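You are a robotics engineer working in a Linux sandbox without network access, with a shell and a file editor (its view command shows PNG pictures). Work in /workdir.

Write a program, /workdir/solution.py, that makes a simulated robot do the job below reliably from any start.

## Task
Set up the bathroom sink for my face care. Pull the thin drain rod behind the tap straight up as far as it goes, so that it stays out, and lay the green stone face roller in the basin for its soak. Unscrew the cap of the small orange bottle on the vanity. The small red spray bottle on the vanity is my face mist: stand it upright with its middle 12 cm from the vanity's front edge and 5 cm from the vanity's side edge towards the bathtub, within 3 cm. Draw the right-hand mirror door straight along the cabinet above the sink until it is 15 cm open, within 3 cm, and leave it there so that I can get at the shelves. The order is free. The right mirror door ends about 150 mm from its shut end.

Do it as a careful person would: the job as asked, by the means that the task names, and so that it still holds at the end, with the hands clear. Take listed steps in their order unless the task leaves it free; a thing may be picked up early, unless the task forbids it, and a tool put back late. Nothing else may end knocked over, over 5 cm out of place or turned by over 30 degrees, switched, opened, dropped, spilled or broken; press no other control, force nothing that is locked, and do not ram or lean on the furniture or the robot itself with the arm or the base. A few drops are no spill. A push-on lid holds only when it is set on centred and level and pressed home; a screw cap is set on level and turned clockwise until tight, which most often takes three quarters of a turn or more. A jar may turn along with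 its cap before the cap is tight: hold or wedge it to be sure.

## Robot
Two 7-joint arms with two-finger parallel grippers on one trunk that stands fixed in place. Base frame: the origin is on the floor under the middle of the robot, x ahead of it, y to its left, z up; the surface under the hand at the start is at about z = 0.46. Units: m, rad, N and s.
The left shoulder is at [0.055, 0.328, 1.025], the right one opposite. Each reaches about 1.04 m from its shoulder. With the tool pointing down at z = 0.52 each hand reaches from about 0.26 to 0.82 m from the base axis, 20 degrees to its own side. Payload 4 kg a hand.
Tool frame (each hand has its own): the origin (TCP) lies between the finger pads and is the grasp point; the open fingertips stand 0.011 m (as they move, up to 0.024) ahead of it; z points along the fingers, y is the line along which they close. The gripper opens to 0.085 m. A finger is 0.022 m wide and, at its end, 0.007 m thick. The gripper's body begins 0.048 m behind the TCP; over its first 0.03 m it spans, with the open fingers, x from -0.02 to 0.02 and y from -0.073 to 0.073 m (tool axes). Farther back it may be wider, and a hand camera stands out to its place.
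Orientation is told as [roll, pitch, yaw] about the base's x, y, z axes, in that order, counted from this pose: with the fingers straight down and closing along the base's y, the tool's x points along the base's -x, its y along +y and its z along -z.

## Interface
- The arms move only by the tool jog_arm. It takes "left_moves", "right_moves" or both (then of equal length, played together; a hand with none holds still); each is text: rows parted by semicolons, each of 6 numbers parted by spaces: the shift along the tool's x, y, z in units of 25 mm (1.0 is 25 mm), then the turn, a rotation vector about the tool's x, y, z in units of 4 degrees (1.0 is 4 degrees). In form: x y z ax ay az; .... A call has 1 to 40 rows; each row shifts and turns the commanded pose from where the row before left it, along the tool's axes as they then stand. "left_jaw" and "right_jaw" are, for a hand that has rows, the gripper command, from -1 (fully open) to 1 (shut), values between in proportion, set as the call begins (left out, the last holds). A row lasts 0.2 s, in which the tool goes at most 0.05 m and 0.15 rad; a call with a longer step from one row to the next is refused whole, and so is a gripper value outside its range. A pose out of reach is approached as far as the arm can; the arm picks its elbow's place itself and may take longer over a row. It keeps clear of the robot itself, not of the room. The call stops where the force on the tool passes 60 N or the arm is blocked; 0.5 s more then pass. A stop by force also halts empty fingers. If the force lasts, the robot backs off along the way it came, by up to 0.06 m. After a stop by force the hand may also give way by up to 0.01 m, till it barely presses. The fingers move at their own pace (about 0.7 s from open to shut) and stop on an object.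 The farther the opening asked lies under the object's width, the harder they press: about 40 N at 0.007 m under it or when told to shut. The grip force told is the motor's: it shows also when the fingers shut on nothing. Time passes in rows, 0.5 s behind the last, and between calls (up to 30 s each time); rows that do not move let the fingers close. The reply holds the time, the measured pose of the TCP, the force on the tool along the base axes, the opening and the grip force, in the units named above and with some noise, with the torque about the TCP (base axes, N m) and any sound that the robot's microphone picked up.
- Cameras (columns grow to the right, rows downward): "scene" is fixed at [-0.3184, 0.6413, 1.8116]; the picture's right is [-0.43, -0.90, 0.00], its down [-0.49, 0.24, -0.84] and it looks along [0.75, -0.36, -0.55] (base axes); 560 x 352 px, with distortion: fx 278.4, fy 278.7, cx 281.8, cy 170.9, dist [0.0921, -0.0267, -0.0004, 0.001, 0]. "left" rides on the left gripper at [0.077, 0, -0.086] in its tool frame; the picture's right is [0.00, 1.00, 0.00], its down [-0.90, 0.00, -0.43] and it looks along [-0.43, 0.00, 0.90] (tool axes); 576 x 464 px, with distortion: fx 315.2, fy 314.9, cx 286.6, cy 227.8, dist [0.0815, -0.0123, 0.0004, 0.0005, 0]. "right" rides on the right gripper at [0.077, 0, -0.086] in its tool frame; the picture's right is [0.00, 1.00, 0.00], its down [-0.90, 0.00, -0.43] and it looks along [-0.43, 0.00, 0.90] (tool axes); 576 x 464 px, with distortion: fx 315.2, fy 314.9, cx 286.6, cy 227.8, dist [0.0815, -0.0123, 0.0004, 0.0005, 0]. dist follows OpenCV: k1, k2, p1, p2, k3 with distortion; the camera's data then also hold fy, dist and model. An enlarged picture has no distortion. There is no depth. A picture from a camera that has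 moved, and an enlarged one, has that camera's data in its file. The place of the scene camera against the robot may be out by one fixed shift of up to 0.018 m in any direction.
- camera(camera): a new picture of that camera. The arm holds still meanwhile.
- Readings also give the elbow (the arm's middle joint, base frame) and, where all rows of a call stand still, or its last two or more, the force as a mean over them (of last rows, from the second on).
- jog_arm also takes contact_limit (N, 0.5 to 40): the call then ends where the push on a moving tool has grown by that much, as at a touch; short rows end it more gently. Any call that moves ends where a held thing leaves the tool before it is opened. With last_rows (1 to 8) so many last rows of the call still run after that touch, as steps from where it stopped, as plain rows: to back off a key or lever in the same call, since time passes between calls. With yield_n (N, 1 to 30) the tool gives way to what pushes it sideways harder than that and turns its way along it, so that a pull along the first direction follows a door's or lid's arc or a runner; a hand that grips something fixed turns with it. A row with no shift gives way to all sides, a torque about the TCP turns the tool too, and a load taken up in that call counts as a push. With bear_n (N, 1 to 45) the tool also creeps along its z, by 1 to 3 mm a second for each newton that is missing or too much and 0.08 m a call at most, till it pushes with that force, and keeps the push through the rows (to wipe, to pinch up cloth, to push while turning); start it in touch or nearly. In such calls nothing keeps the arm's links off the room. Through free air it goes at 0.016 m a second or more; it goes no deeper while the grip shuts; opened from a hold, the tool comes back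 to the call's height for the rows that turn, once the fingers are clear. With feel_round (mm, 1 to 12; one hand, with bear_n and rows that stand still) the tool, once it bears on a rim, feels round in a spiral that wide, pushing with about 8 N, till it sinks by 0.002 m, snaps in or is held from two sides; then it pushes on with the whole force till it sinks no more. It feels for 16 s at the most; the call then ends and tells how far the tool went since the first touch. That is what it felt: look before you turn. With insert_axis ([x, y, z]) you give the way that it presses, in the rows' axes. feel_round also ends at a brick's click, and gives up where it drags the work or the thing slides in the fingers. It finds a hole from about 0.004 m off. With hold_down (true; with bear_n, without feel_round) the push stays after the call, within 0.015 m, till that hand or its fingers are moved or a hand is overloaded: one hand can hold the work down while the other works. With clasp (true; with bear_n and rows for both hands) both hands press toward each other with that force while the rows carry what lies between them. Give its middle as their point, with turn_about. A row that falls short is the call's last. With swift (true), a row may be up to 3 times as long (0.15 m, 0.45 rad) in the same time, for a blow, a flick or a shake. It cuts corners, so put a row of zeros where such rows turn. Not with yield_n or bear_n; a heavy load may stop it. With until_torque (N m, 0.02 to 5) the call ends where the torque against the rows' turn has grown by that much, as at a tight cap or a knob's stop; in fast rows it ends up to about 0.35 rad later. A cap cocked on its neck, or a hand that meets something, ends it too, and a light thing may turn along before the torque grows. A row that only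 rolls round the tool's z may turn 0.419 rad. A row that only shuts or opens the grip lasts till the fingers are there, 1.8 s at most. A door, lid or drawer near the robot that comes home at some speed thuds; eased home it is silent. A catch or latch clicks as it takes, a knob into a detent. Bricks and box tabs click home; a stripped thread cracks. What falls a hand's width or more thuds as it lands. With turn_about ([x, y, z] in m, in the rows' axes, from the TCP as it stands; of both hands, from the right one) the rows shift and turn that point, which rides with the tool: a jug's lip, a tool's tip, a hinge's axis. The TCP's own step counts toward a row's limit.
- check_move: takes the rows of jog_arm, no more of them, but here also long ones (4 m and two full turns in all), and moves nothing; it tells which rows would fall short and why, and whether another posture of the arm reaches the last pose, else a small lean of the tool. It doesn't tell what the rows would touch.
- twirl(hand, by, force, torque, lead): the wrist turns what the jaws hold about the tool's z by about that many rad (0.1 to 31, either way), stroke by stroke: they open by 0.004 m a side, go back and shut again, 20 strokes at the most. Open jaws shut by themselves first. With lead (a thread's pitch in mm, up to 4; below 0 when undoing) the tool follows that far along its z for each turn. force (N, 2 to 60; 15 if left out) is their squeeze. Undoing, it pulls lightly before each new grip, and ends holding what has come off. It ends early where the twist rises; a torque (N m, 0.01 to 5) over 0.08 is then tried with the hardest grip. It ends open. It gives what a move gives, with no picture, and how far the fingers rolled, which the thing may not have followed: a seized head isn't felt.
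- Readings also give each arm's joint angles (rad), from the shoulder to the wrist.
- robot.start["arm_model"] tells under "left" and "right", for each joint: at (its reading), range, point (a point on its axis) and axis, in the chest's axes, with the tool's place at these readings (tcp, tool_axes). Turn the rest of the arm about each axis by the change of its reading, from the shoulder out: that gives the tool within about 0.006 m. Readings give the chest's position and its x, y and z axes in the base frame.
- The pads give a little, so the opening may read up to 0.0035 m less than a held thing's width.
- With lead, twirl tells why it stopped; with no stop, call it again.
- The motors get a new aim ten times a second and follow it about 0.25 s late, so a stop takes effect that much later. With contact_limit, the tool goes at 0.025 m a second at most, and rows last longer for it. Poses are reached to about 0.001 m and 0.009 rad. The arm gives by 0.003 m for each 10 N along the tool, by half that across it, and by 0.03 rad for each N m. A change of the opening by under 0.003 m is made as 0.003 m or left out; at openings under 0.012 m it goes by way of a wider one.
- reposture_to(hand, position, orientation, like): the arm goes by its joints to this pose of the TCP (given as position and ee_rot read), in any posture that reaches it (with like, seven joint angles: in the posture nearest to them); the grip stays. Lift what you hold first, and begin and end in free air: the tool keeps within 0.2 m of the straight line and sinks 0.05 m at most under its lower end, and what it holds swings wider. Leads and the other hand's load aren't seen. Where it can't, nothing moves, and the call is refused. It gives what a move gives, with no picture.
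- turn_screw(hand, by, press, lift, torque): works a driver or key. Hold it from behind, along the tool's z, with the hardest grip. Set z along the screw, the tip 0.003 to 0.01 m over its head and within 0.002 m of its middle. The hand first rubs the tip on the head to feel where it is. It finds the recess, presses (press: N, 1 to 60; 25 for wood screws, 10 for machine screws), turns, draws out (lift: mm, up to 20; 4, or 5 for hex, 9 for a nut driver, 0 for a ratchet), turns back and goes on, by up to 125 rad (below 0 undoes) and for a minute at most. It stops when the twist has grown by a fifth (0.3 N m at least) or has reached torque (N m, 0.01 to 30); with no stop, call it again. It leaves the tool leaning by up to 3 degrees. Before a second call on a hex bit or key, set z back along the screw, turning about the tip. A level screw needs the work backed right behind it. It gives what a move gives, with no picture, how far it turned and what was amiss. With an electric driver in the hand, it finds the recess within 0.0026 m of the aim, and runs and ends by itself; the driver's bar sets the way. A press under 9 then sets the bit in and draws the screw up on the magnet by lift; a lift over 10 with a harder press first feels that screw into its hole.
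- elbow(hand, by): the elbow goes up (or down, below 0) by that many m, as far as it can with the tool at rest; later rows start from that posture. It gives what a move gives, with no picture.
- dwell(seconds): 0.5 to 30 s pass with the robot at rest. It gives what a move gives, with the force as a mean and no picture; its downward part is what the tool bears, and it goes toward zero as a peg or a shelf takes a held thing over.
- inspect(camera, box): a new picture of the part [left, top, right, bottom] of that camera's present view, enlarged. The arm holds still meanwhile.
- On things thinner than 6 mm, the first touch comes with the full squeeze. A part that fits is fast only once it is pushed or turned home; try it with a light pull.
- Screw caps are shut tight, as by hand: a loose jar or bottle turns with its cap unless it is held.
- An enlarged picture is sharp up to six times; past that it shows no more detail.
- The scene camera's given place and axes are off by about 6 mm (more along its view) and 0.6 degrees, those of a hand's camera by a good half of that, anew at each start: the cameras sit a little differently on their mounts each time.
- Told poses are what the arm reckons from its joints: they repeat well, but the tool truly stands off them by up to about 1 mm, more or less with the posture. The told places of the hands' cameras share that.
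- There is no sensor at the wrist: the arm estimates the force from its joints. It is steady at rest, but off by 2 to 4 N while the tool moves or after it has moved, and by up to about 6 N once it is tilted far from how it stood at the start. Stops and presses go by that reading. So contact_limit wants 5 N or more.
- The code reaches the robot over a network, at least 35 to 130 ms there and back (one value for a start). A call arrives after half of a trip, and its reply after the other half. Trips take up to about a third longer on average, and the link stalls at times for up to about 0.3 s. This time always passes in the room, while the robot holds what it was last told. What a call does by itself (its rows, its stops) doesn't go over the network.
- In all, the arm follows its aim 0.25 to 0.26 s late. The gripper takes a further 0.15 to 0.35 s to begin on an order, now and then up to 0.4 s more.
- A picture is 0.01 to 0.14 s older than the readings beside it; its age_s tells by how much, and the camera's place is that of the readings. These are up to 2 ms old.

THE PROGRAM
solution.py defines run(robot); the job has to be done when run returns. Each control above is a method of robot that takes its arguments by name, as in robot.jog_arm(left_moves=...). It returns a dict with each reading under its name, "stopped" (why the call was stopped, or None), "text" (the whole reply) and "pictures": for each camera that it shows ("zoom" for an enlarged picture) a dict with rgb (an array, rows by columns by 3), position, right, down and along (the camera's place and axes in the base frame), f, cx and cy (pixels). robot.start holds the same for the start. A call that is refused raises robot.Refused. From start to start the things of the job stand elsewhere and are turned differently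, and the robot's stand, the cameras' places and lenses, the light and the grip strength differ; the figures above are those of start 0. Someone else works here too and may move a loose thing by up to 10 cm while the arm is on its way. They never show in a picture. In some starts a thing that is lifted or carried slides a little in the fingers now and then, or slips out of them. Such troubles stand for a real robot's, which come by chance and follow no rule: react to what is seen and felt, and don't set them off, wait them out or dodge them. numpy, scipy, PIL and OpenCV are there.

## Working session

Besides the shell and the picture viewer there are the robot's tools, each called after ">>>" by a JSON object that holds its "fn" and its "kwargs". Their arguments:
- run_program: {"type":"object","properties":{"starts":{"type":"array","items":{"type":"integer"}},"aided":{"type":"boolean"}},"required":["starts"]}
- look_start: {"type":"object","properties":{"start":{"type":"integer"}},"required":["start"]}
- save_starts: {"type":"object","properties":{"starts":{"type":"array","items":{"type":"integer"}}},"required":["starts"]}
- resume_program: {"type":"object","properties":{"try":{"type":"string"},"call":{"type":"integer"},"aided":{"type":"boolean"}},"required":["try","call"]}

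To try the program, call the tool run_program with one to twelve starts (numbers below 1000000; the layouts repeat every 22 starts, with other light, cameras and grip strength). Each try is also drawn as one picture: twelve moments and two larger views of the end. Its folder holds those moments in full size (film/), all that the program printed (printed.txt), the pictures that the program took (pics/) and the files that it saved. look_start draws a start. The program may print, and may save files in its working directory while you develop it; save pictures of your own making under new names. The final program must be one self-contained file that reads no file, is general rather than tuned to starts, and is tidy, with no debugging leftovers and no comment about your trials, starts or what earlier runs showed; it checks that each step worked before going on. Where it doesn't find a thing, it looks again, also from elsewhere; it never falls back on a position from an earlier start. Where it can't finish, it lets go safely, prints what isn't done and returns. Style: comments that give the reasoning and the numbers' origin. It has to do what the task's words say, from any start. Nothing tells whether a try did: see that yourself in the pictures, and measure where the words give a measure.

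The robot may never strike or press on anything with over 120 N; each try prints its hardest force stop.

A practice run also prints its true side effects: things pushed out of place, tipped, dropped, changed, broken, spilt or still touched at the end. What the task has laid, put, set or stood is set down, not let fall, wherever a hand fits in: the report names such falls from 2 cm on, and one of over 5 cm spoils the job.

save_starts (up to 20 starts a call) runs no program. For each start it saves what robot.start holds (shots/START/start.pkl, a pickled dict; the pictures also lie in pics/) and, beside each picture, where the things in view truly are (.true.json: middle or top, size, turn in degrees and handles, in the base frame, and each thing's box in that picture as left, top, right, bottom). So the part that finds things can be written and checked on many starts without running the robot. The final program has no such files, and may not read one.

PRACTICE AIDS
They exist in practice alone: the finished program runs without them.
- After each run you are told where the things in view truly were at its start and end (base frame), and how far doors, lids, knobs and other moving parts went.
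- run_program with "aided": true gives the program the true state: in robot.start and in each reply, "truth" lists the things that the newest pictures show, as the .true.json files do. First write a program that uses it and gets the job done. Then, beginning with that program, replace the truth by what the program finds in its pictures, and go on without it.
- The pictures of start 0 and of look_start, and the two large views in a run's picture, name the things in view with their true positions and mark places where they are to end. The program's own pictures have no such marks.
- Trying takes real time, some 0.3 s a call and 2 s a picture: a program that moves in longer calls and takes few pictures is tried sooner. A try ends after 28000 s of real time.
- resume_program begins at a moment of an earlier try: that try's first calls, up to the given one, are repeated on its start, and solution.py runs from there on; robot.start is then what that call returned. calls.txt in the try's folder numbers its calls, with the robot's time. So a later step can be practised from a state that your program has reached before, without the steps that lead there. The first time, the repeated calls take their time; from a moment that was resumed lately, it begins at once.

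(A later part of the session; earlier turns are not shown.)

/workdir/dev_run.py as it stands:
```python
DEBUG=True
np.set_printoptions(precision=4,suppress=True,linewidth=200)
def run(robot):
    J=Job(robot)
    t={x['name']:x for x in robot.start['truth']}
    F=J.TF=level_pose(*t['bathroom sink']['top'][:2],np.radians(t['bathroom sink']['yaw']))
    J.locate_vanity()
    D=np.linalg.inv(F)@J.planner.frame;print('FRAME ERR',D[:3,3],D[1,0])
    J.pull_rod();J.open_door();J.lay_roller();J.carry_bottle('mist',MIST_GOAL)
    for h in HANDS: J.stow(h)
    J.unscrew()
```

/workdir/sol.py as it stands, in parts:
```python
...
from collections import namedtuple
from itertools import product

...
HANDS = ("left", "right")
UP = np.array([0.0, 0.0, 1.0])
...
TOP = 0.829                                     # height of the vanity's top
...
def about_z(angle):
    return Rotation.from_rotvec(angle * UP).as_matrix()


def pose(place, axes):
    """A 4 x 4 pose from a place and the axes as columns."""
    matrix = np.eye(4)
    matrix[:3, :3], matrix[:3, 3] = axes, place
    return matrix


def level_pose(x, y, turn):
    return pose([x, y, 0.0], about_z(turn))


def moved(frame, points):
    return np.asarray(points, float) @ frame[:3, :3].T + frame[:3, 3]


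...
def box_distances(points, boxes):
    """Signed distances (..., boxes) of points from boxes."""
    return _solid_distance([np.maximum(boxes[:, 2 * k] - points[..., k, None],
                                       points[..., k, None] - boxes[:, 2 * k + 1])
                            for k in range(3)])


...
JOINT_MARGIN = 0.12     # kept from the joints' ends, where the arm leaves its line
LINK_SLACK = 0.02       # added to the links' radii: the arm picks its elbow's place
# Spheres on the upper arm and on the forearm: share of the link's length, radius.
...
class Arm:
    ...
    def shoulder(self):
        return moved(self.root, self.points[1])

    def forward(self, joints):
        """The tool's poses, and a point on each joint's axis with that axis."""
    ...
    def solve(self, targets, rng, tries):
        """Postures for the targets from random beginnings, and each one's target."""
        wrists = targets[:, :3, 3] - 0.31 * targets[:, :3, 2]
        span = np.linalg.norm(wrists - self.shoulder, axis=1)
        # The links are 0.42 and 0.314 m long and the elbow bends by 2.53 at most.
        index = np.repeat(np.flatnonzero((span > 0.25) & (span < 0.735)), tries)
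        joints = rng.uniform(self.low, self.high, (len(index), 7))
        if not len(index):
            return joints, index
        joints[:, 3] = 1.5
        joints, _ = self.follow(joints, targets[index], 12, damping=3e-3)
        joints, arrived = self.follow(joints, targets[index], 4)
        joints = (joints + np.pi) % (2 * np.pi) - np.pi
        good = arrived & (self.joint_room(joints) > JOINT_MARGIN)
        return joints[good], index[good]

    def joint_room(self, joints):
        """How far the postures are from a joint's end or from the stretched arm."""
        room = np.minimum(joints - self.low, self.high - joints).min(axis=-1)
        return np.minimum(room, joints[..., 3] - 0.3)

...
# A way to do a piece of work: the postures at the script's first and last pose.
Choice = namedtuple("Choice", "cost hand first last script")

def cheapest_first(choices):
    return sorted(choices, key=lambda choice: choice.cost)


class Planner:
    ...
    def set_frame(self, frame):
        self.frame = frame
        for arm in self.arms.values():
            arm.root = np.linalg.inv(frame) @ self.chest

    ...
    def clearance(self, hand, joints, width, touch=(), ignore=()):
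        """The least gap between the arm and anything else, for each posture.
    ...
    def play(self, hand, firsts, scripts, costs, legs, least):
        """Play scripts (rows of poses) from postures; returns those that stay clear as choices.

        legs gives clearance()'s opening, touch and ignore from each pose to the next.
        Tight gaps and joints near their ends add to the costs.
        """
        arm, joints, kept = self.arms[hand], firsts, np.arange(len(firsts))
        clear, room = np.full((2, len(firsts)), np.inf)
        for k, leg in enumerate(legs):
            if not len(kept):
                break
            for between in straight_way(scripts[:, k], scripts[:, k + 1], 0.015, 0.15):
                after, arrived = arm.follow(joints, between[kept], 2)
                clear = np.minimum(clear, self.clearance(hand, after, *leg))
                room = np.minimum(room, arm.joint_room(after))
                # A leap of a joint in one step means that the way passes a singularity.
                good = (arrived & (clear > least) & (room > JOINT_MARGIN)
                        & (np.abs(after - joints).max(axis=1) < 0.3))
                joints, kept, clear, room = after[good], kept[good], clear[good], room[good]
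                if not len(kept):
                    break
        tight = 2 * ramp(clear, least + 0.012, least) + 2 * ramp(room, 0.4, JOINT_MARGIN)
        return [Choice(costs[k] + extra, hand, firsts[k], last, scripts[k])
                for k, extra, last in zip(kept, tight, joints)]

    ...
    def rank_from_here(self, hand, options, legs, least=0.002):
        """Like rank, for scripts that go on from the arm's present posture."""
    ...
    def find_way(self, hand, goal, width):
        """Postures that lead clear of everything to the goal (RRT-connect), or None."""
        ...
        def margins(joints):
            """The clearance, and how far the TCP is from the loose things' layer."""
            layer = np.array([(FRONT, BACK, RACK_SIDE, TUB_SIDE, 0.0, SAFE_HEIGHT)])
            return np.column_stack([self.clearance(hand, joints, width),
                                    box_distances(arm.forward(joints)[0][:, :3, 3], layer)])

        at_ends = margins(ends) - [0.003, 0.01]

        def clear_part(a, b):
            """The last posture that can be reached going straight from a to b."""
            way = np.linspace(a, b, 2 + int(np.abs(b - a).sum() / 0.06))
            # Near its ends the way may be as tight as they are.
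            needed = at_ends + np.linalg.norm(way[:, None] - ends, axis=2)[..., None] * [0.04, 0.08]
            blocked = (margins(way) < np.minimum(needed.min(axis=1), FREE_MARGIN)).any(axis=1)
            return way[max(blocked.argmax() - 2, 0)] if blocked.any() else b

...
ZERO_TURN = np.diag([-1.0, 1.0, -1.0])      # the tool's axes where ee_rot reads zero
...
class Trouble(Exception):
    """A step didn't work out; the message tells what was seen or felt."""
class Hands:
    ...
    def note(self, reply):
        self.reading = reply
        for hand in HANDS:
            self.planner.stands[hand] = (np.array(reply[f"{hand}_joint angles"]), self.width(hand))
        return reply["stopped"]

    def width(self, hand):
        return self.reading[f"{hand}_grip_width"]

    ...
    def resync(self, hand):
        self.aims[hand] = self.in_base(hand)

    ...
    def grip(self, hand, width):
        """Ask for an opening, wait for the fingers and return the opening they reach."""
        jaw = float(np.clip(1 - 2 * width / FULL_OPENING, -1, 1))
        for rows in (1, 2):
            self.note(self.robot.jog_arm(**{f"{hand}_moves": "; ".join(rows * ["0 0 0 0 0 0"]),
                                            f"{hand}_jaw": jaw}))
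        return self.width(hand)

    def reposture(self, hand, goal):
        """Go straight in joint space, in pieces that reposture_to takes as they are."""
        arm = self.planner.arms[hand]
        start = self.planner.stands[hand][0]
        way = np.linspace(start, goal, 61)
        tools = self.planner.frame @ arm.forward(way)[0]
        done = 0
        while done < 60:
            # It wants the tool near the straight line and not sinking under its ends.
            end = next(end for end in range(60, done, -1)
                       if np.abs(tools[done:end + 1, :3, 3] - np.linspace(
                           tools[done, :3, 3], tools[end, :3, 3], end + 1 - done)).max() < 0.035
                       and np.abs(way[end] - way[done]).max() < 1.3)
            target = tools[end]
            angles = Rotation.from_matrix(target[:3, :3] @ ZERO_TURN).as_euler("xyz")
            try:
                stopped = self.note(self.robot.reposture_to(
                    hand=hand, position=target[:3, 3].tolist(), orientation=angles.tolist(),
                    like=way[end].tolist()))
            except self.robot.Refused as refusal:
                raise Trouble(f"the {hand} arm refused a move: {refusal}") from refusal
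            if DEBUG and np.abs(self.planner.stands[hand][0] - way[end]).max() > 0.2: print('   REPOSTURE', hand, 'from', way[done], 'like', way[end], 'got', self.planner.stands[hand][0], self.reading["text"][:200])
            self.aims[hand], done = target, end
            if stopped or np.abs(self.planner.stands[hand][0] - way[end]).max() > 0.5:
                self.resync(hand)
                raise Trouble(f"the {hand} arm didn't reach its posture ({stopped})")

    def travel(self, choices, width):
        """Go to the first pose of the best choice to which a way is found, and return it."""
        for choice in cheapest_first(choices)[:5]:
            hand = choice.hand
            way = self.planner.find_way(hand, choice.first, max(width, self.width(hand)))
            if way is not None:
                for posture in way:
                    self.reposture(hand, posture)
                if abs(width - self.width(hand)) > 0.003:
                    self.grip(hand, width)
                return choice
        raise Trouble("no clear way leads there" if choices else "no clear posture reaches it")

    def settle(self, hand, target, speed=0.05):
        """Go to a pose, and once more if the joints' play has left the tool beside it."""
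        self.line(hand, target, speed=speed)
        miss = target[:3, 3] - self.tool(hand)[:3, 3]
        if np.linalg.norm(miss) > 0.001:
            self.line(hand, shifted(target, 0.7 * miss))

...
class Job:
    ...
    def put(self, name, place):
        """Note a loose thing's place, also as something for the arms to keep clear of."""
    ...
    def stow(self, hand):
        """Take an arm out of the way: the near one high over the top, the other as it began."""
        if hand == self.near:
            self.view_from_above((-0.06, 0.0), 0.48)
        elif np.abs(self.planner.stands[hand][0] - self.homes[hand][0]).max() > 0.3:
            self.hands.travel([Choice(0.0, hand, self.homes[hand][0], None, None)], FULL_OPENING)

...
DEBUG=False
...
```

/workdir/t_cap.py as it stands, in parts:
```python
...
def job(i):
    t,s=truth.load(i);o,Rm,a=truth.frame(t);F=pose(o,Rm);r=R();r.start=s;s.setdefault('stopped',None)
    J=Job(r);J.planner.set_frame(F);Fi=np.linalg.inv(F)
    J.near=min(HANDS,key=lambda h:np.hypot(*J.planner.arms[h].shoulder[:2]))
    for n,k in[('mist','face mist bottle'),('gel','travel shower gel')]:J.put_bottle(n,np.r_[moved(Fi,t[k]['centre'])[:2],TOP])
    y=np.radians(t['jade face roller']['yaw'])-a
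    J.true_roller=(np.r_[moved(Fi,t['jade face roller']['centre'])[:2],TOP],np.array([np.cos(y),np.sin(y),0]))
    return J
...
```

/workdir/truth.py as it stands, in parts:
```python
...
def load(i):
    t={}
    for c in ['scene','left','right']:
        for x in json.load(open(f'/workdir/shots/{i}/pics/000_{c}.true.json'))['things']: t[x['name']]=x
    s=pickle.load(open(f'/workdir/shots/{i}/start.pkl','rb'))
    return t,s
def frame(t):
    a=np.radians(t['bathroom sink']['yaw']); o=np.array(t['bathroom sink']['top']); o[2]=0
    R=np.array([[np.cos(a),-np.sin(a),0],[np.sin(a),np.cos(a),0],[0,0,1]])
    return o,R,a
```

>>> {"fn": "run_program", "kwargs": {"starts": [3], "aided": true}}

```text
start 3: the program crashed; ended at 28 s after 10 calls; force stops 0; side effects: faucet rod was not taken as far as it goes; picture: runs/012_start3/film.png
truly, at the start (base frame, m): pop-up drain rod middle [0.796, 0.445, 0.879], slid to -0.0 (shut 0.0, open 0.02); jade face roller middle [0.43, 0.237, 0.838], turned 90.0 degrees; bathroom sink top [0.595, 0.432, 0.706], turned 0.0 degrees; right mirror door middle [0.757, 0.369, 1.505], slid to 0.0 (shut 0.0, open 0.27); travel shower gel middle [0.5, 0.16, 0.869], turned 90.0 degrees; face mist bottle middle [0.646, 0.715, 0.87], turned -70.0 degrees; vanity far corner top [0.47, 0.705, 0.829], turned 0.0 degrees; travel shower gel cap middle [0.5, 0.16, 0.907], turned 90.0 degrees; air freshener can middle [0.676, -0.268, 1.305], turned -89.0 degrees; hand sanitizer bottle middle [0.699, -0.352, 1.283], turned -80.0 degrees; mousse can middle [0.677, -0.201, 1.3], turned -101.0 degrees; hair dryer middle [0.688, -0.386, 1.005], turned -90.0 degrees; body lotion bottle middle [0.697, -0.441, 1.293], turned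 -80.0 degrees; foot balm tube middle [0.674, -0.539, 1.282], turned -77.0 degrees; fuchsia lipstick cap middle [0.685, -0.1, 1.02], turned 0.0 degrees; fuchsia lipstick middle [0.685, -0.1, 0.995], turned 0.0 degrees
truly, at the end (base frame, m): pop-up drain rod middle [0.796, 0.445, 0.879], slid to -0.0 (shut 0.0, open 0.02); jade face roller middle [0.43, 0.237, 0.838], turned 90.0 degrees; bathroom sink top [0.595, 0.432, 0.706], turned 0.0 degrees; right mirror door middle [0.757, 0.369, 1.505], slid to 0.0 (shut 0.0, open 0.27); travel shower gel middle [0.5, 0.16, 0.869], turned 90.0 degrees; face mist bottle middle [0.646, 0.715, 0.87], turned -70.0 degrees; vanity far corner top [0.47, 0.705, 0.829], turned 0.0 degrees; bead bracelet middle [0.626, 0.01, 1.497], turned 0.0 degrees; bead bracelet middle [0.626, 0.01, 1.507], turned 20.0 degrees; bead bracelet middle [0.626, 0.011, 1.517], turned 40.0 degrees; air freshener can middle [0.676, -0.268, 1.305], turned -89.0 degrees; hand sanitizer bottle middle [0.699, -0.352, 1.283], turned -80.0 degrees; perfume spray button middle [0.71, -0.035, 1.287], slid to -0.0 (shut 0.0, open 0.005); mousse can middle [0.677, -0.201, 1.3], turned -101.0 degrees; hair dryer middle [0.688, -0.386, 1.005], turned -90.0 degrees; body lotion bottle middle [0.697, -0.441, 1.293], turned -80.0 degrees
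truly, parts that move: pop-up drain rod slides from 0 (shut) to 20 (open) mm: -0 at the start, -0 to -0 on the way, -0 at the end; right mirror door slides from 0 (shut) to 270 (open) mm: 0 at the start, 0 to 0 on the way, 0 at the end; water spray trigger turns from 0 (shut) to 22 (open) degrees: -0 at the start, -0 to -0 on the way, -0 at the end; beard wash pump slides from 0 (shut) to 14 (open) mm: -0 at the start, -0 to -0 on the way, -0 at the end; hand soap pump slides from 0 (shut) to 14 (open) mm: -0 at the start, -0 to -0 on the way, -0 at the end; body lotion pump slides from 0 (shut) to 14 (open) mm: -0 at the start, -0 to -0 on the way, -0 at the end; hot sink handle turns from 0 (shut) to 70 (open) degrees: 0 at the start, 0 to 0 on the way, 0 at the end; face mist spray button slides from 0 (shut) to 5 (open) mm: -0 at the start, -0 to -0 on the way, -0 at the end
vanity [0.5954 0.4322 0.0002] mount [-0.0018 -0.0027 -0.0031 -0.0013  0.003  -0.0058] share 0.7423616845582164 match 0.6936236
   bottle score red [np.float32(0.0), np.float32(0.62), np.float32(0.0)]
   bottle share 0.46 [0.0025 0.0034]
   seen mist [0.0515 0.2876 0.829 ] err mm [0.9 4.8]
   bottle score orange [np.float32(0.84), np.float32(0.0), np.float32(0.0)]
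   bottle share 0.59 [0.0007 0.0042]
   seen gel [-0.0967 -0.2742  0.829 ] err mm [-1.2 -2. ]
   roller 0.132 0.024 0.0010395
   roller 0.132 0.026 0.001116
   roller 0.134 0.026 0.00128475
   seen roller [-0.1661 -0.1972  0.829 ] err mm [-0.6 -2.1]
FRAME ERR [0.0004 0.0002 0.    ] 0.0002350133268504441
   REPOSTURE left from [-0.9178  1.1334 -1.8299  1.394  -0.0111  1.1173  0.9674] like [-0.7424  1.3809 -2.1555  1.7184 -0.8431  0.4445  0.835 ] got [-0.932  0.784 -1.456  1.712 -1.621  1.257  1.155] clock: 27.8
left_position: [0.4547, 0.1421, 1.4748]
left_ee_rot: [2.37, 0.452, -2.779]
left_force: [-3.3, -3.8, -0.4]
left_torque: [-0.37, 0.1, 0.09]
left_grip_width: 0.0851
left_grip_force: 0.1
left_
Traceback (most recent call last):
  File "solution.py", line 1318, in run
    J.pull_rod();J.open_door();J.lay_roller();J.carry_bottle('mist',MIST_GOAL)
    ~~~~~~~~~~^^
  File "solution.py", line 1125, in pull_rod
    choice = hands.travel(self.planner.rank(self.near, options, 2 * [(opening,)]), opening)
  File "solution.py", line 924, in travel
    self.reposture(hand, posture)
    ~~~~~~~~~~~~~~^^^^^^^^^^^^^^^
  File "solution.py", line 915, in reposture
    raise Trouble(f"the {hand} arm didn't reach its posture ({stopped})")
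<run_path>.Trouble: the left arm didn't reach its posture (None)
```

```bash
cd /workdir && cat > dev_rep.py <<'EOF'
import pickle
def run(robot):
    J=Job(robot);H=J.hands;P=J.planner
    t={x['name']:x for x in robot.start['truth']}
    P.set_frame(level_pose(*t['bathroom sink']['top'][:2],np.radians(t['bathroom sink']['yaw'])))
    rng=np.random.default_rng(1);hand='left';arm=P.arms[hand];log=[]
    n=0
    while n<150:
        q=P.stands[hand][0];g=q+rng.normal(0,.45,7)
        if arm.joint_room(g)<.2: continue
        way=np.linspace(q,g,12);c=P.clearance(hand,way,.085)
        if c[-1]<.07 or c.min()<min(.05,c[0]-.003): continue
        T=P.frame@arm.forward(way)[0]
        if np.abs(T[:,:3,3]-np.linspace(T[0,:3,3],T[-1,:3,3],12)).max()>.035 or T[-1,0,3]<.2 or T[-1,2,3]>1.45: continue
        ang=Rotation.from_matrix(T[-1,:3,:3]@ZERO_TURN).as_euler('xyz');n+=1
        for rep in range(2):
            try: r=robot.reposture_to(hand=hand,position=T[-1,:3,3].tolist(),orientation=ang.tolist(),like=g.tolist())
            except robot.Refused as e: log.append((q,g,None,str(e)));break
            H.note(r);got=P.stands[hand][0];log.append((q,g,got,r['stopped']));q=got
            if np.abs(got-g).max()<.2: break
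    pickle.dump(log,open('rep.pkl','wb'))
EOF
cat sol.py dev_rep.py > solution.py
```

```text
(no output)
```

>>> {"fn": "run_program", "kwargs": {"starts": [3], "aided": true}}

```text
start 3: the program ran to its end; ended at 394 s after 154 calls; force stops 0; side effects: faucet rod was not taken as far as it goes; picture: runs/013_start3/film.png
truly, at the start (base frame, m): pop-up drain rod middle [0.796, 0.445, 0.879], slid to -0.0 (shut 0.0, open 0.02); jade face roller middle [0.43, 0.237, 0.838], turned 90.0 degrees; bathroom sink top [0.595, 0.432, 0.706], turned 0.0 degrees; right mirror door middle [0.757, 0.369, 1.505], slid to 0.0 (shut 0.0, open 0.27); travel shower gel middle [0.5, 0.16, 0.869], turned 90.0 degrees; face mist bottle middle [0.646, 0.715, 0.87], turned -70.0 degrees; vanity far corner top [0.47, 0.705, 0.829], turned 0.0 degrees; travel shower gel cap middle [0.5, 0.16, 0.907], turned 90.0 degrees; air freshener can middle [0.676, -0.268, 1.305], turned -89.0 degrees; hand sanitizer bottle middle [0.699, -0.352, 1.283], turned -80.0 degrees; mousse can middle [0.677, -0.201, 1.3], turned -101.0 degrees; hair dryer middle [0.688, -0.386, 1.005], turned -90.0 degrees; body lotion bottle middle [0.697, -0.441, 1.293], turned -80.0 degrees; foot balm tube middle [0.674, -0.539, 1.282], turned -77.0 degrees; fuchsia lipstick cap middle [0.685, -0.1, 1.02], turned 0.0 degrees; fuchsia lipstick middle [0.685, -0.1, 0.995], turned 0.0 degrees
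truly, at the end (base frame, m): pop-up drain rod middle [0.796, 0.445, 0.879], slid to -0.0 (shut 0.0, open 0.02); jade face roller middle [0.43, 0.237, 0.838], turned 90.0 degrees; bathroom sink top [0.595, 0.432, 0.706], turned 0.0 degrees; right mirror door middle [0.757, 0.369, 1.505], slid to 0.0 (shut 0.0, open 0.27); travel shower gel middle [0.5, 0.16, 0.869], turned 90.0 degrees; face mist bottle middle [0.646, 0.715, 0.87], turned -70.0 degrees; vanity far corner top [0.47, 0.705, 0.829], turned 0.0 degrees; travel shower gel cap middle [0.5, 0.16, 0.907], turned 90.0 degrees; water spray trigger middle [0.723, 0.185, 0.96], turned to -0.0 degrees (shut 0.0, open 22.0); curling iron switch middle [0.649, 0.058, 0.866], slid to 0.0 (shut 0.0, open 0.012); water spray bottle middle [0.756, 0.194, 0.917], turned -75.0 degrees; curling iron middle [0.711, 0.058, 0.843], turned 0.0 degrees; beard wash pump middle [0.783, 0.275, 0.997], slid to -0.0 (shut 0.0, open 0.014); beard wash bottle middle [0.79, 0.273, 0.899], turned -110.0 degrees; cold sink handle middle [0.763, 0.384, 0.888], turned to 0.0 degrees (shut 0.0, open 70.0); sink stopper middle [0.613, 0.432, 0.711], slid to 0.0 (shut 0.0, open 0.006)
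truly, parts that move: pop-up drain rod slides from 0 (shut) to 20 (open) mm: -0 at the start, -0 to -0 on the way, -0 at the end; right mirror door slides from 0 (shut) to 270 (open) mm: 0 at the start, 0 to 0 on the way, 0 at the end; hand soap pump slides from 0 (shut) to 14 (open) mm: -0 at the start, -0 to -0 on the way, -0 at the end; beard wash pump slides from 0 (shut) to 14 (open) mm: -0 at the start, -0 to -0 on the way, -0 at the end; body lotion pump slides from 0 (shut) to 14 (open) mm: -0 at the start, -0 to -0 on the way, -0 at the end; water spray trigger turns from 0 (shut) to 22 (open) degrees: -0 at the start, -0 to -0 on the way, -0 at the end; perfume spray button slides from 0 (shut) to 5 (open) mm: -0 at the start, -0 to -0 on the way, -0 at the end; left mirror door slides from 0 (shut) to 270 (open) mm: 0 at the start, 0 to 0 on the way, 0 at the end
```

```bash
cd /workdir && cat > t_rep.py <<'EOF'
from t_cap import *
import pickle
log=pickle.load(open('runs/013_start3/rep.pkl','rb'));J=job(3);arm=J.planner.arms['left']
def jac(q):
    T,p,a=arm.forward(q);return np.concatenate([np.cross(a,T[:,None,:3,3]-p),a],2)[0].T
rows=[]
for q,g,got,st in log:
    if got is None: print('refused',st,g);continue
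    U,S,V=np.linalg.svd(jac(g));n=V[-1];d=got-g
    e=arm.forward(np.array([g,got]))[1][:,3]
    rows.append((np.abs(d).max(),np.linalg.norm(e[1]-e[0]),e[1,2]-e[0,2],S[-1],np.linalg.svd(jac(got))[1][-1],np.linalg.norm(got-q)-np.linalg.norm(g-q),*g))
r=np.array(rows);print(np.percentile(r[:,0],[10,50,75,90,95,100]),np.percentile(r[:,1],[10,50,75,90,95,100]))
print('dev, elbow move, dz, sigma like, sigma got, nearer to start, like')
print(r[np.argsort(-r[:,0])][:25])
print(r[np.argsort(-r[:,0])][-8:])
EOF
python t_rep.py
```

```text
Traceback (most recent call last):
  File "/workdir/t_rep.py", line 3, in <module>
    log=pickle.load(open('runs/013_start3/rep.pkl','rb'));J=job(3);arm=J.planner.arms['left']
                                                            ~~~^^^
  File "/workdir/t_cap.py", line 9, in job
    for n,k in[('mist','face mist bottle'),('gel','travel shower gel')]:J.put_bottle(n,np.r_[moved(Fi,t[k]['centre'])[:2],TOP])
                                                                        ^^^^^^^^^^^^
AttributeError: 'Job' object has no attribute 'put_bottle'
```

```bash
cd /workdir && cat > t_job.py <<'EOF'
from sol import *
import sol,truth,sys,time
np.set_printoptions(precision=3,suppress=True,linewidth=200)
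class R: pass
def job(i):
    t,s=truth.load(i);o,Rm,a=truth.frame(t);F=pose(o,Rm);r=R();r.start=s;s.setdefault('stopped',None)
    J=Job(r);J.planner.set_frame(F);Fi=np.linalg.inv(F)
    J.near=min(HANDS,key=lambda h:np.hypot(*J.planner.arms[h].shoulder[:2]))
    for n,k in[('mist','face mist bottle'),('gel','travel shower gel')]:J.put(n,pose(np.r_[moved(Fi,t[k]['centre'])[:2],TOP],np.eye(3)))
    y=np.radians(t['jade face roller']['yaw'])-a
    J.put('roller',pose(np.r_[moved(Fi,t['jade face roller']['centre'])[:2],TOP],about_z(y)))
    return J
EOF
sed -i 's/from t_cap/from t_job/' t_rep.py; python t_rep.py
```

```text
refused it found no way there; nothing moved [ 0.289  0.625  1.016  2.135 -1.278 -1.138 -0.238]
refused it found no way there; nothing moved [-1.917  1.168 -0.436  0.728 -1.308  1.458 -2.108]
[0.008 0.03  0.063 0.092 0.175 1.703] [0.001 0.004 0.009 0.014 0.027 0.441]
dev, elbow move, dz, sigma like, sigma got, nearer to start, like
[[ 1.703  0.441  0.284  0.13   0.136  1.309  0.795 -1.438  0.427  2.228  0.833  0.371  2.419]
 [ 1.656  0.429  0.276  0.13   0.14  -2.497  0.795 -1.438  0.427  2.228  0.833  0.371  2.419]
 [ 1.031  0.304  0.221  0.192  0.156 -1.819  0.748 -1.259  0.748  1.635  0.01   1.04  -2.735]
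 [ 1.029  0.306  0.222  0.192  0.155  1.076  0.748 -1.259  0.748  1.635  0.01   1.04  -2.735]
 [ 0.361  0.069  0.038  0.032  0.036  0.12   0.549  0.709  2.069  1.753 -1.689  0.118 -0.294]
 [ 0.321  0.107  0.044  0.193  0.178  0.295  0.653 -0.762  0.677  1.723 -0.499  1.225 -0.677]
 [ 0.32   0.107  0.044  0.193  0.178 -0.576  0.653 -0.762  0.677  1.723 -0.499  1.225 -0.677]
 [ 0.182  0.003 -0.     0.176  0.154 -0.069 -0.795 -0.039  0.481  2.067 -1.047  1.277 -2.294]
 [ 0.17   0.004 -0.001  0.07   0.065 -0.075 -0.277 -0.296  0.766  1.768 -2.414 -0.015 -2.615]
 [ 0.117  0.001 -0.     0.082  0.082 -0.023 -0.974 -0.014  0.295  2.193  0.73  -0.495  1.751]
 [ 0.112  0.004  0.     0.083  0.084 -0.079 -1.354  0.099 -0.287  1.993 -2.731 -0.414 -2.363]
 [ 0.103  0.014 -0.003  0.159  0.15  -0.043  0.707 -0.254  2.217  1.822 -1.597  0.964 -1.616]
 [ 0.099  0.018 -0.006  0.16   0.156 -0.089 -2.75  -0.424 -2.319  2.227 -1.835  1.308 -2.83 ]
 [ 0.097  0.006  0.003  0.113  0.104 -0.044 -2.184  0.804 -2.155  2.289 -0.674  0.093 -2.294]
 [ 0.093  0.026  0.008  0.207  0.207 -0.073  0.238 -1.019  0.43   2.113  0.346  1.178 -2.673]
 [ 0.092  0.013  0.002  0.077  0.081  0.018 -1.791  0.19  -1.296  1.448 -0.347  1.158 -2.823]
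 [ 0.09   0.003  0.     0.169  0.175 -0.006  0.343  0.083  0.479  1.682  0.501  1.114  1.046]
 [ 0.089  0.029  0.012  0.119  0.102 -0.09  -0.1    0.437  1.831  1.742 -1.967  1.81  -1.879]
 [ 0.088  0.01  -0.001  0.094  0.088  0.042 -1.633  0.178 -2.185  1.442 -0.816  1.18  -2.459]
 [ 0.088  0.009  0.002  0.115  0.125 -0.038 -2.505 -0.168 -2.095  2.218 -2.164  1.76  -2.779]
 [ 0.086  0.012  0.008  0.113  0.113 -0.041 -1.252  1.02   0.938  0.868 -1.947  1.423 -2.239]
 [ 0.085  0.005 -0.     0.09   0.076 -0.031  0.369 -0.056  2.061  2.084 -1.915  1.109 -1.321]
 [ 0.084  0.004 -0.     0.036  0.043 -0.033 -0.011  0.434  0.191  1.798 -1.131  0.01  -0.893]
 [ 0.077  0.009  0.001  0.066  0.067 -0.055  0.574 -0.185  0.957  1.002  0.114  1.525 -2.337]
 [ 0.077  0.005  0.     0.09   0.087 -0.054 -1.259  0.199 -0.368  1.941 -1.744 -0.515 -2.095]]
[[ 0.006  0.001  0.     0.13   0.13   0.003 -0.691 -0.152  0.845  1.952  1.231 -1.064  1.853]
 [ 0.006  0.001  0.     0.153  0.153 -0.006 -1.51   0.72   0.323  1.219 -1.659  1.306 -1.828]
 [ 0.005  0.001 -0.     0.142  0.142 -0.006 -1.384  0.389  0.374  1.173 -1.426  1.115 -2.042]
 [ 0.005  0.    -0.     0.089  0.089  0.004 -1.2    0.86   0.365  0.669 -0.424  1.266 -1.38 ]
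 [ 0.004  0.002  0.001  0.174  0.174 -0.001 -1.979  0.72  -0.751  2.247 -2.177  1.768 -2.381]
 [ 0.004  0.002 -0.001  0.1    0.1   -0.001 -1.076  0.653  0.548  0.781 -0.402  1.469 -0.978]
 [ 0.004  0.001 -0.     0.15   0.15   0.002 -0.331 -0.649  0.382  2.017 -1.217  0.834 -1.543]
 [ 0.003  0.001  0.     0.127  0.127  0.002 -0.226  0.189  0.6    1.167 -0.392  0.899 -0.016]]
```

```bash
cd /workdir && cat >> t_rep.py <<'EOF'
print()
log.append((None,np.array([-0.7424,1.3809,-2.1555,1.7184,-0.8431,0.4445,0.835]),np.array([-0.932,0.784,-1.456,1.712,-1.621,1.257,1.155]),None))
arm.root=J.planner.chest;rows=[]
for q,g,got,st in log:
    if got is None: got=g*np.nan
    T,p,a=arm.forward(np.array([g,got]))
    rows.append((np.abs(got-g).max(),*p[0,3],*p[1,3],*p[0,5],*T[0,:3,3]))
r=np.array(rows);print('dev | elbow like | elbow got | wrist | tcp');print(r[np.argsort(-np.nan_to_num(r[:,0],nan=9))][:12]);print();print(r[np.argsort(r[:,3])][:25]);print();print(r[np.argsort(r[:,2])][:12])
EOF
python t_rep.py | tail -54
```

```text
 [ 0.003  0.001  0.     0.127  0.127  0.002 -0.226  0.189  0.6    1.167 -0.392  0.899 -0.016]]

dev | elbow like | elbow got | wrist | tcp
[[   nan -0.077  0.691  1.192    nan    nan    nan -0.086  0.995  1.112  0.215  1.056  1.148]
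 [   nan  0.302  0.267  1.363    nan    nan    nan  0.385  0.474  1.141  0.347  0.769  1.227]
 [ 1.703 -0.228  0.632  1.083 -0.183  0.297  1.367 -0.004  0.542  1.285  0.28   0.468  1.384]
 [ 1.656 -0.228  0.632  1.083 -0.195  0.304  1.359 -0.004  0.542  1.285  0.28   0.468  1.384]
 [ 1.031 -0.228  0.607  1.158 -0.152  0.413  1.379 -0.019  0.698  1.375  0.262  0.569  1.386]
 [ 1.029 -0.228  0.607  1.158 -0.15   0.411  1.38  -0.019  0.698  1.375  0.262  0.569  1.386]
 [ 0.812  0.353  0.62   1.109  0.226  0.572  1.327  0.468  0.378  1.275  0.455  0.143  1.474]
 [ 0.361  0.305  0.198  1.34   0.249  0.202  1.379  0.325  0.507  1.39   0.371  0.812  1.424]
 [ 0.321 -0.164  0.51   1.332 -0.157  0.412  1.376  0.118  0.533  1.468  0.303  0.305  1.369]
 [ 0.32  -0.164  0.51   1.332 -0.157  0.413  1.376  0.118  0.533  1.468  0.303  0.305  1.369]
 [ 0.182  0.046  0.325  1.445  0.044  0.327  1.445  0.137  0.591  1.305  0.389  0.53   1.138]
 [ 0.17  -0.056  0.305  1.428 -0.059  0.307  1.428  0.112  0.57   1.436  0.271  0.836  1.438]]

[[ 0.036  0.077  0.749  1.057  0.071  0.75   1.057  0.035  1.002  0.875  0.239  1.207  0.765]
 [ 1.703 -0.228  0.632  1.083 -0.183  0.297  1.367 -0.004  0.542  1.285  0.28   0.468  1.384]
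 [ 1.656 -0.228  0.632  1.083 -0.195  0.304  1.359 -0.004  0.542  1.285  0.28   0.468  1.384]
 [ 0.812  0.353  0.62   1.109  0.226  0.572  1.327  0.468  0.378  1.275  0.455  0.143  1.474]
 [ 0.016 -0.09   0.706  1.142 -0.087  0.706  1.143  0.034  0.811  0.873  0.235  1.002  0.735]
 [ 0.029  0.077  0.729  1.157  0.08   0.73   1.155  0.098  1.032  1.072  0.203  1.101  0.79 ]
 [ 0.027  0.122  0.725  1.158  0.125  0.724  1.157  0.075  1.03   1.1    0.303  1.23   1.039]
 [ 1.031 -0.228  0.607  1.158 -0.152  0.413  1.379 -0.019  0.698  1.375  0.262  0.569  1.386]
 [ 1.029 -0.228  0.607  1.158 -0.15   0.411  1.38  -0.019  0.698  1.375  0.262  0.569  1.386]
 [ 0.008 -0.276  0.542  1.164 -0.277  0.54   1.164  0.011  0.587  1.283  0.213  0.708  1.081]
 [   nan -0.077  0.691  1.192    nan    nan    nan -0.086  0.995  1.112  0.215  1.056  1.148]
 [ 0.006  0.175  0.676  1.234  0.176  0.675  1.235  0.191  0.99   1.23   0.239  0.941  0.928]
 [ 0.032 -0.257  0.511  1.235 -0.263  0.508  1.227 -0.073  0.615  1.002  0.213  0.713  1.067]
 [ 0.086  0.166  0.676  1.241  0.157  0.673  1.249  0.064  0.972  1.222  0.318  1.106  1.106]
 [ 0.093 -0.286  0.42   1.247 -0.286  0.396  1.256 -0.     0.46   1.373  0.22   0.481  1.157]
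 [ 0.01   0.109  0.679  1.255  0.11   0.679  1.254  0.138  0.992  1.262  0.316  1.204  1.123]
 [ 0.01  -0.022  0.663  1.269 -0.022  0.662  1.271  0.291  0.647  1.24   0.578  0.585  1.336]
 [ 0.04   0.359  0.474  1.283  0.36   0.482  1.278  0.59   0.39   1.088  0.348  0.263  0.941]
 [ 0.007 -0.042  0.645  1.285 -0.041  0.645  1.285 -0.004  0.918  1.135  0.204  1.141  1.081]
 [ 0.013  0.128  0.653  1.285  0.129  0.654  1.285  0.09   0.959  1.351  0.311  1.106  1.193]
 [ 0.028 -0.174  0.557  1.292 -0.17   0.564  1.288  0.106  0.513  1.428  0.316  0.325  1.3  ]
 [ 0.005  0.171  0.631  1.298  0.17   0.631  1.297  0.223  0.94   1.319  0.283  1.046  1.034]
 [ 0.017  0.182  0.624  1.3    0.182  0.628  1.296  0.491  0.58   1.265  0.502  0.485  0.971]
 [ 0.011 -0.215  0.491  1.3   -0.218  0.491  1.297 -0.026  0.693  1.151  0.204  0.896  1.189]
 [ 0.04   0.227  0.601  1.3    0.232  0.602  1.295  0.127  0.882  1.2    0.31   0.888  0.95 ]]

[[ 0.361  0.305  0.198  1.34   0.249  0.202  1.379  0.325  0.507  1.39   0.371  0.812  1.424]
 [ 0.057  0.305  0.198  1.34   0.309  0.198  1.338  0.325  0.507  1.39   0.371  0.812  1.424]
 [ 0.035  0.22   0.231  1.401  0.215  0.237  1.405  0.349  0.464  1.234  0.466  0.296  1.002]
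 [ 0.099  0.218  0.248  1.406  0.222  0.231  1.401  0.36   0.382  1.16   0.563  0.174  1.053]
 [ 0.004 -0.181  0.254  1.361 -0.18   0.253  1.361  0.065  0.443  1.414  0.371  0.398  1.42 ]
 [ 0.037 -0.02   0.255  1.431 -0.025  0.257  1.43   0.094  0.537  1.351  0.356  0.701  1.372]
 [ 0.018  0.204  0.257  1.414  0.2    0.259  1.415  0.272  0.51   1.24   0.566  0.427  1.286]
 [ 0.046  0.01   0.258  1.436  0.006  0.261  1.436  0.176  0.484  1.294  0.243  0.782  1.245]
 [   nan  0.302  0.267  1.363    nan    nan    nan  0.385  0.474  1.141  0.347  0.769  1.227]
 [ 0.088  0.112  0.273  1.439  0.108  0.281  1.44   0.318  0.387  1.23   0.49   0.164  1.357]
 [ 0.01   0.138  0.273  1.434  0.139  0.274  1.434  0.007  0.528  1.304  0.255  0.702  1.369]
 [ 0.007  0.103  0.279  1.44   0.103  0.278  1.44   0.287  0.187  1.203  0.464  0.236  0.954]]
```

```bash
cd /workdir && cat >> t_rep.py <<'EOF'
print('SWIVEL')
def swivel(p):
    s,e,w=p[:,1],p[:,3],p[:,5];u=(w-s)/np.linalg.norm(w-s,axis=1,keepdims=True)
    d=e-s;d-=u*(d*u).sum(1,keepdims=True);up=UP-u*u[:,2:];up/=np.linalg.norm(up,axis=1,keepdims=True)
    return np.degrees(np.arctan2((np.cross(up,d)*u).sum(1),(up*d).sum(1))),np.degrees(np.arcsin(u[:,2]))
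rows=[]
for q,g,got,st in log:
    if got is None: got=g*np.nan
    sw,el=swivel(arm.forward(np.array([g,got]))[1]);rows.append((np.abs(got-g).max(),*sw,el[0]))
r=np.array(rows);print(r[np.argsort(-abs(r[:,1]))][:40]);print(r[np.isnan(r[:,0])])
for q,g,got,st in log:
    if got is None:
        T=arm.forward(np.linspace(q,g,6))[0];print(q,g);print(T[:,:3,3])
EOF
python t_rep.py | sed -n '/SWIVEL/,$p'
```

```text
SWIVEL
[[   1.656 -143.223  -54.527   49.914]
 [   1.703 -143.223  -51.637   49.914]
 [   0.017  134.78   133.248   84.151]
 [   1.029 -120.021  -47.381   43.18 ]
 [   1.031 -120.021  -47.719   43.18 ]
 [   0.093 -115.51  -110.339   68.238]
 [   0.812 -110.789  -54.087   31.098]
 [   0.008 -107.761 -107.513   45.04 ]
 [   0.028  -97.392  -98.876   65.529]
 [   0.321  -83.395  -59.869   65.083]
 [   0.32   -83.395  -59.869   65.083]
 [   0.06   -82.814  -78.912   50.73 ]
 [   0.012  -81.929  -83.056   64.127]
 [   0.055  -72.874  -68.942   65.946]
 [   0.064  -71.197  -66.371   42.428]
 [   0.007  -69.503  -68.733   58.128]
 [   0.097  -67.749  -66.943   52.453]
 [   0.01   -67.391  -66.936   28.546]
 [   0.361   66.148   51.496   49.302]
 [   0.057   66.148   67.035   49.302]
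 [   0.039  -62.867  -60.03    49.369]
 [   0.009  -62.498  -61.951   58.533]
 [   0.051  -56.514  -55.572   63.602]
 [   0.03   -55.053  -52.77    61.644]
 [   0.017  -54.216  -55.366   25.639]
 [   0.004  -52.051  -52.048   74.433]
 [   0.011  -50.764  -51.475   18.929]
 [   0.015  -47.104  -48.392   46.489]
 [   0.034  -46.428  -43.825   44.299]
 [   0.028  -46.276  -45.625   49.985]
 [   0.086   45.267   40.597   17.11 ]
 [   0.021  -44.972  -44.049   54.198]
 [   0.063  -43.755  -40.329   40.428]
 [   0.013  -42.986  -43.759   57.632]
 [   0.032  -42.307  -44.161   -4.105]
 [   0.028   40.888   42.252   25.895]
 [   0.011  -40.647  -40.299   57.409]
 [   0.044  -40.544  -37.416   48.255]
 [   0.089   40.007   33.973   48.17 ]
 [   0.073  -39.832  -35.439   47.254]]
[[    nan  31.344     nan  18.352]
 [    nan -24.57      nan   7.313]]
[ 0.379  0.215  1.532  2.025 -1.197 -0.361 -0.632] [ 0.289  0.625  1.016  2.135 -1.278 -1.138 -0.238]
[[0.25  0.873 1.227]
 [0.269 0.858 1.232]
 [0.288 0.84  1.235]
 [0.308 0.819 1.235]
 [0.327 0.795 1.233]
 [0.347 0.769 1.227]]
[-1.864  0.909 -0.374  1.229 -1.614  0.682 -2.314] [-1.917  1.168 -0.436  0.728 -1.308  1.458 -2.108]
[[0.203 1.142 1.081]
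 [0.217 1.138 1.107]
 [0.225 1.125 1.128]
 [0.228 1.107 1.142]
 [0.224 1.083 1.148]
 [0.215 1.056 1.148]]
```

```bash
cd /workdir
python - <<'EOF'
p='/workdir/src/d_plan.py';s=open(p).read()
s=s.replace('''LINK_SLACK =''','''ELBOW_LEAN = 1.0        # reposture_to finds a posture only with the elbow so near its highest
LINK_SLACK =''')
s=s.replace('''        good = arrived & (self.joint_room(joints) > JOINT_MARGIN)
        return joints[good], index[good]
''','''        good = (arrived & (self.joint_room(joints) > JOINT_MARGIN)
                & (self.elbow_lean(joints) < ELBOW_LEAN))
        return joints[good], index[good]

    def elbow_lean(self, joints):
        """The elbow's angle from the top of its circle round the line from shoulder to wrist."""
        points = self.forward(joints)[1]
        line = points[:, 5] - points[:, 1]
        actual, highest = np.cross(line, points[:, 3] - points[:, 1]), np.cross(line, UP)
        return np.arctan2(np.linalg.norm(np.cross(actual, highest), axis=1),
                          (actual * highest).sum(axis=1))
''')
s=s.replace('''Choice = namedtuple("Choice", "cost hand first last script")''','''Choice = namedtuple("Choice", "cost hand first last script legs")''')
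s=s.replace("last, scripts[k])\n","last, scripts[k], legs)\n")
s=s.replace('''            """The clearance, and how far the TCP is from the loose things' layer."""''','''            """The clearance, the TCP's distance from the loose things' layer, the elbow's room."""''')
s=s.replace('''                                    box_distances(arm.forward(joints)[0][:, :3, 3], layer)])

        at_ends = margins(ends) - [0.003, 0.01]
''','''                                    box_distances(arm.forward(joints)[0][:, :3, 3], layer),
                                    ELBOW_LEAN + 0.1 - arm.elbow_lean(joints)])

        at_ends = margins(ends) - [0.003, 0.01, 0.1]
''')
s=s.replace('''            needed = at_ends + np.linalg.norm(way[:, None] - ends, axis=2)[..., None] * [0.04, 0.08]
''','''            away = np.linalg.norm(way[:, None] - ends, axis=2)[..., None]
            needed = at_ends + away * [0.04, 0.08, 0.2]
''')
open(p,'w').write(s)
p='/workdir/src/e_move.py';s=open(p).read()
old=s[s.index('    def reposture(self'):s.index('    def settle(self')]
new='''    def reposture(self, hand, goal):
        """Go straight in joint space; returns whether the arm kept to that way."""
        start = self.planner.stands[hand][0]
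        way = np.linspace(start, goal, 61)
        tools = self.planner.frame @ self.planner.arms[hand].forward(way)[0]
        places, done, longest = tools[:, :3, 3], 0, 1.3
        while done < 60:
            # In pieces, since reposture_to keeps the tool near the straight line.
            end = next(end for end in range(60, done, -1)
                       if np.abs(way[end] - way[done]).max() < longest and np.abs(
                           np.linspace(places[done], places[end], end + 1 - done)
                           - places[done:end + 1]).max() < 0.035)
            angles = Rotation.from_matrix(tools[end, :3, :3] @ ZERO_TURN).as_euler("xyz")
            try:
                stopped = self.note(self.robot.reposture_to(
                    hand=hand, position=places[end].tolist(), orientation=angles.tolist(),
                    like=way[end].tolist()))
            except self.robot.Refused:
                if DEBUG: print('   REFUSED', hand, way[done], way[end])
                longest = np.abs(way[end] - way[done]).max() / 2
                if longest < 0.15:
                    return False
                continue
            if stopped:
                self.resync(hand)
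                raise Trouble(f"the {hand} arm was stopped on its way ({stopped})")
            if DEBUG and np.abs(self.planner.stands[hand][0] - way[end]).max() > 0.2: print('   REPOSTURE', hand, 'from', way[done], 'like', way[end], 'got', self.planner.stands[hand][0])
            self.aims[hand], done = tools[end], end
            if np.abs(self.planner.stands[hand][0] - way[end]).max() > 0.3:
                return False
        return True

    def travel(self, choices, width):
        """Go to the first pose of the best choice that can be reached, and return that choice."""
        planner = self.planner
        for choice in islice(cycle(cheapest_first(choices)[:4]), 8):
            hand = choice.hand
            way = planner.find_way(hand, choice.first, max(width, self.width(hand)))
            # The arm ends only near the posture asked for, so the script is tried once more.
            if (way is not None and all(self.reposture(hand, posture) for posture in way)
                    and planner.rank_from_here(hand, [(choice.script[1:], 0.0)], choice.legs, 0.0)):
                if abs(width - self.width(hand)) > 0.003:
                    self.grip(hand, width)
                return choice
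            if DEBUG: print('   TRAVEL again', way is None)
        raise Trouble("no clear way leads there" if choices else "no clear posture reaches it")

'''
s=s.replace(old,new)
open(p,'w').write(s)
p='/workdir/src/a_head.py';s=open(p).read()
s=s.replace("from itertools import product","from itertools import cycle, islice, product")
open(p,'w').write(s)
p='/workdir/src/f_job.py';s=open(p).read()
s=s.replace("self.homes[hand][0], None, None)]","self.homes[hand][0], None, [], [])]")
open(p,'w').write(s)
EOF
sh build.sh && cat sol.py dev_run.py > solution.py
```

```text
(no output)
```

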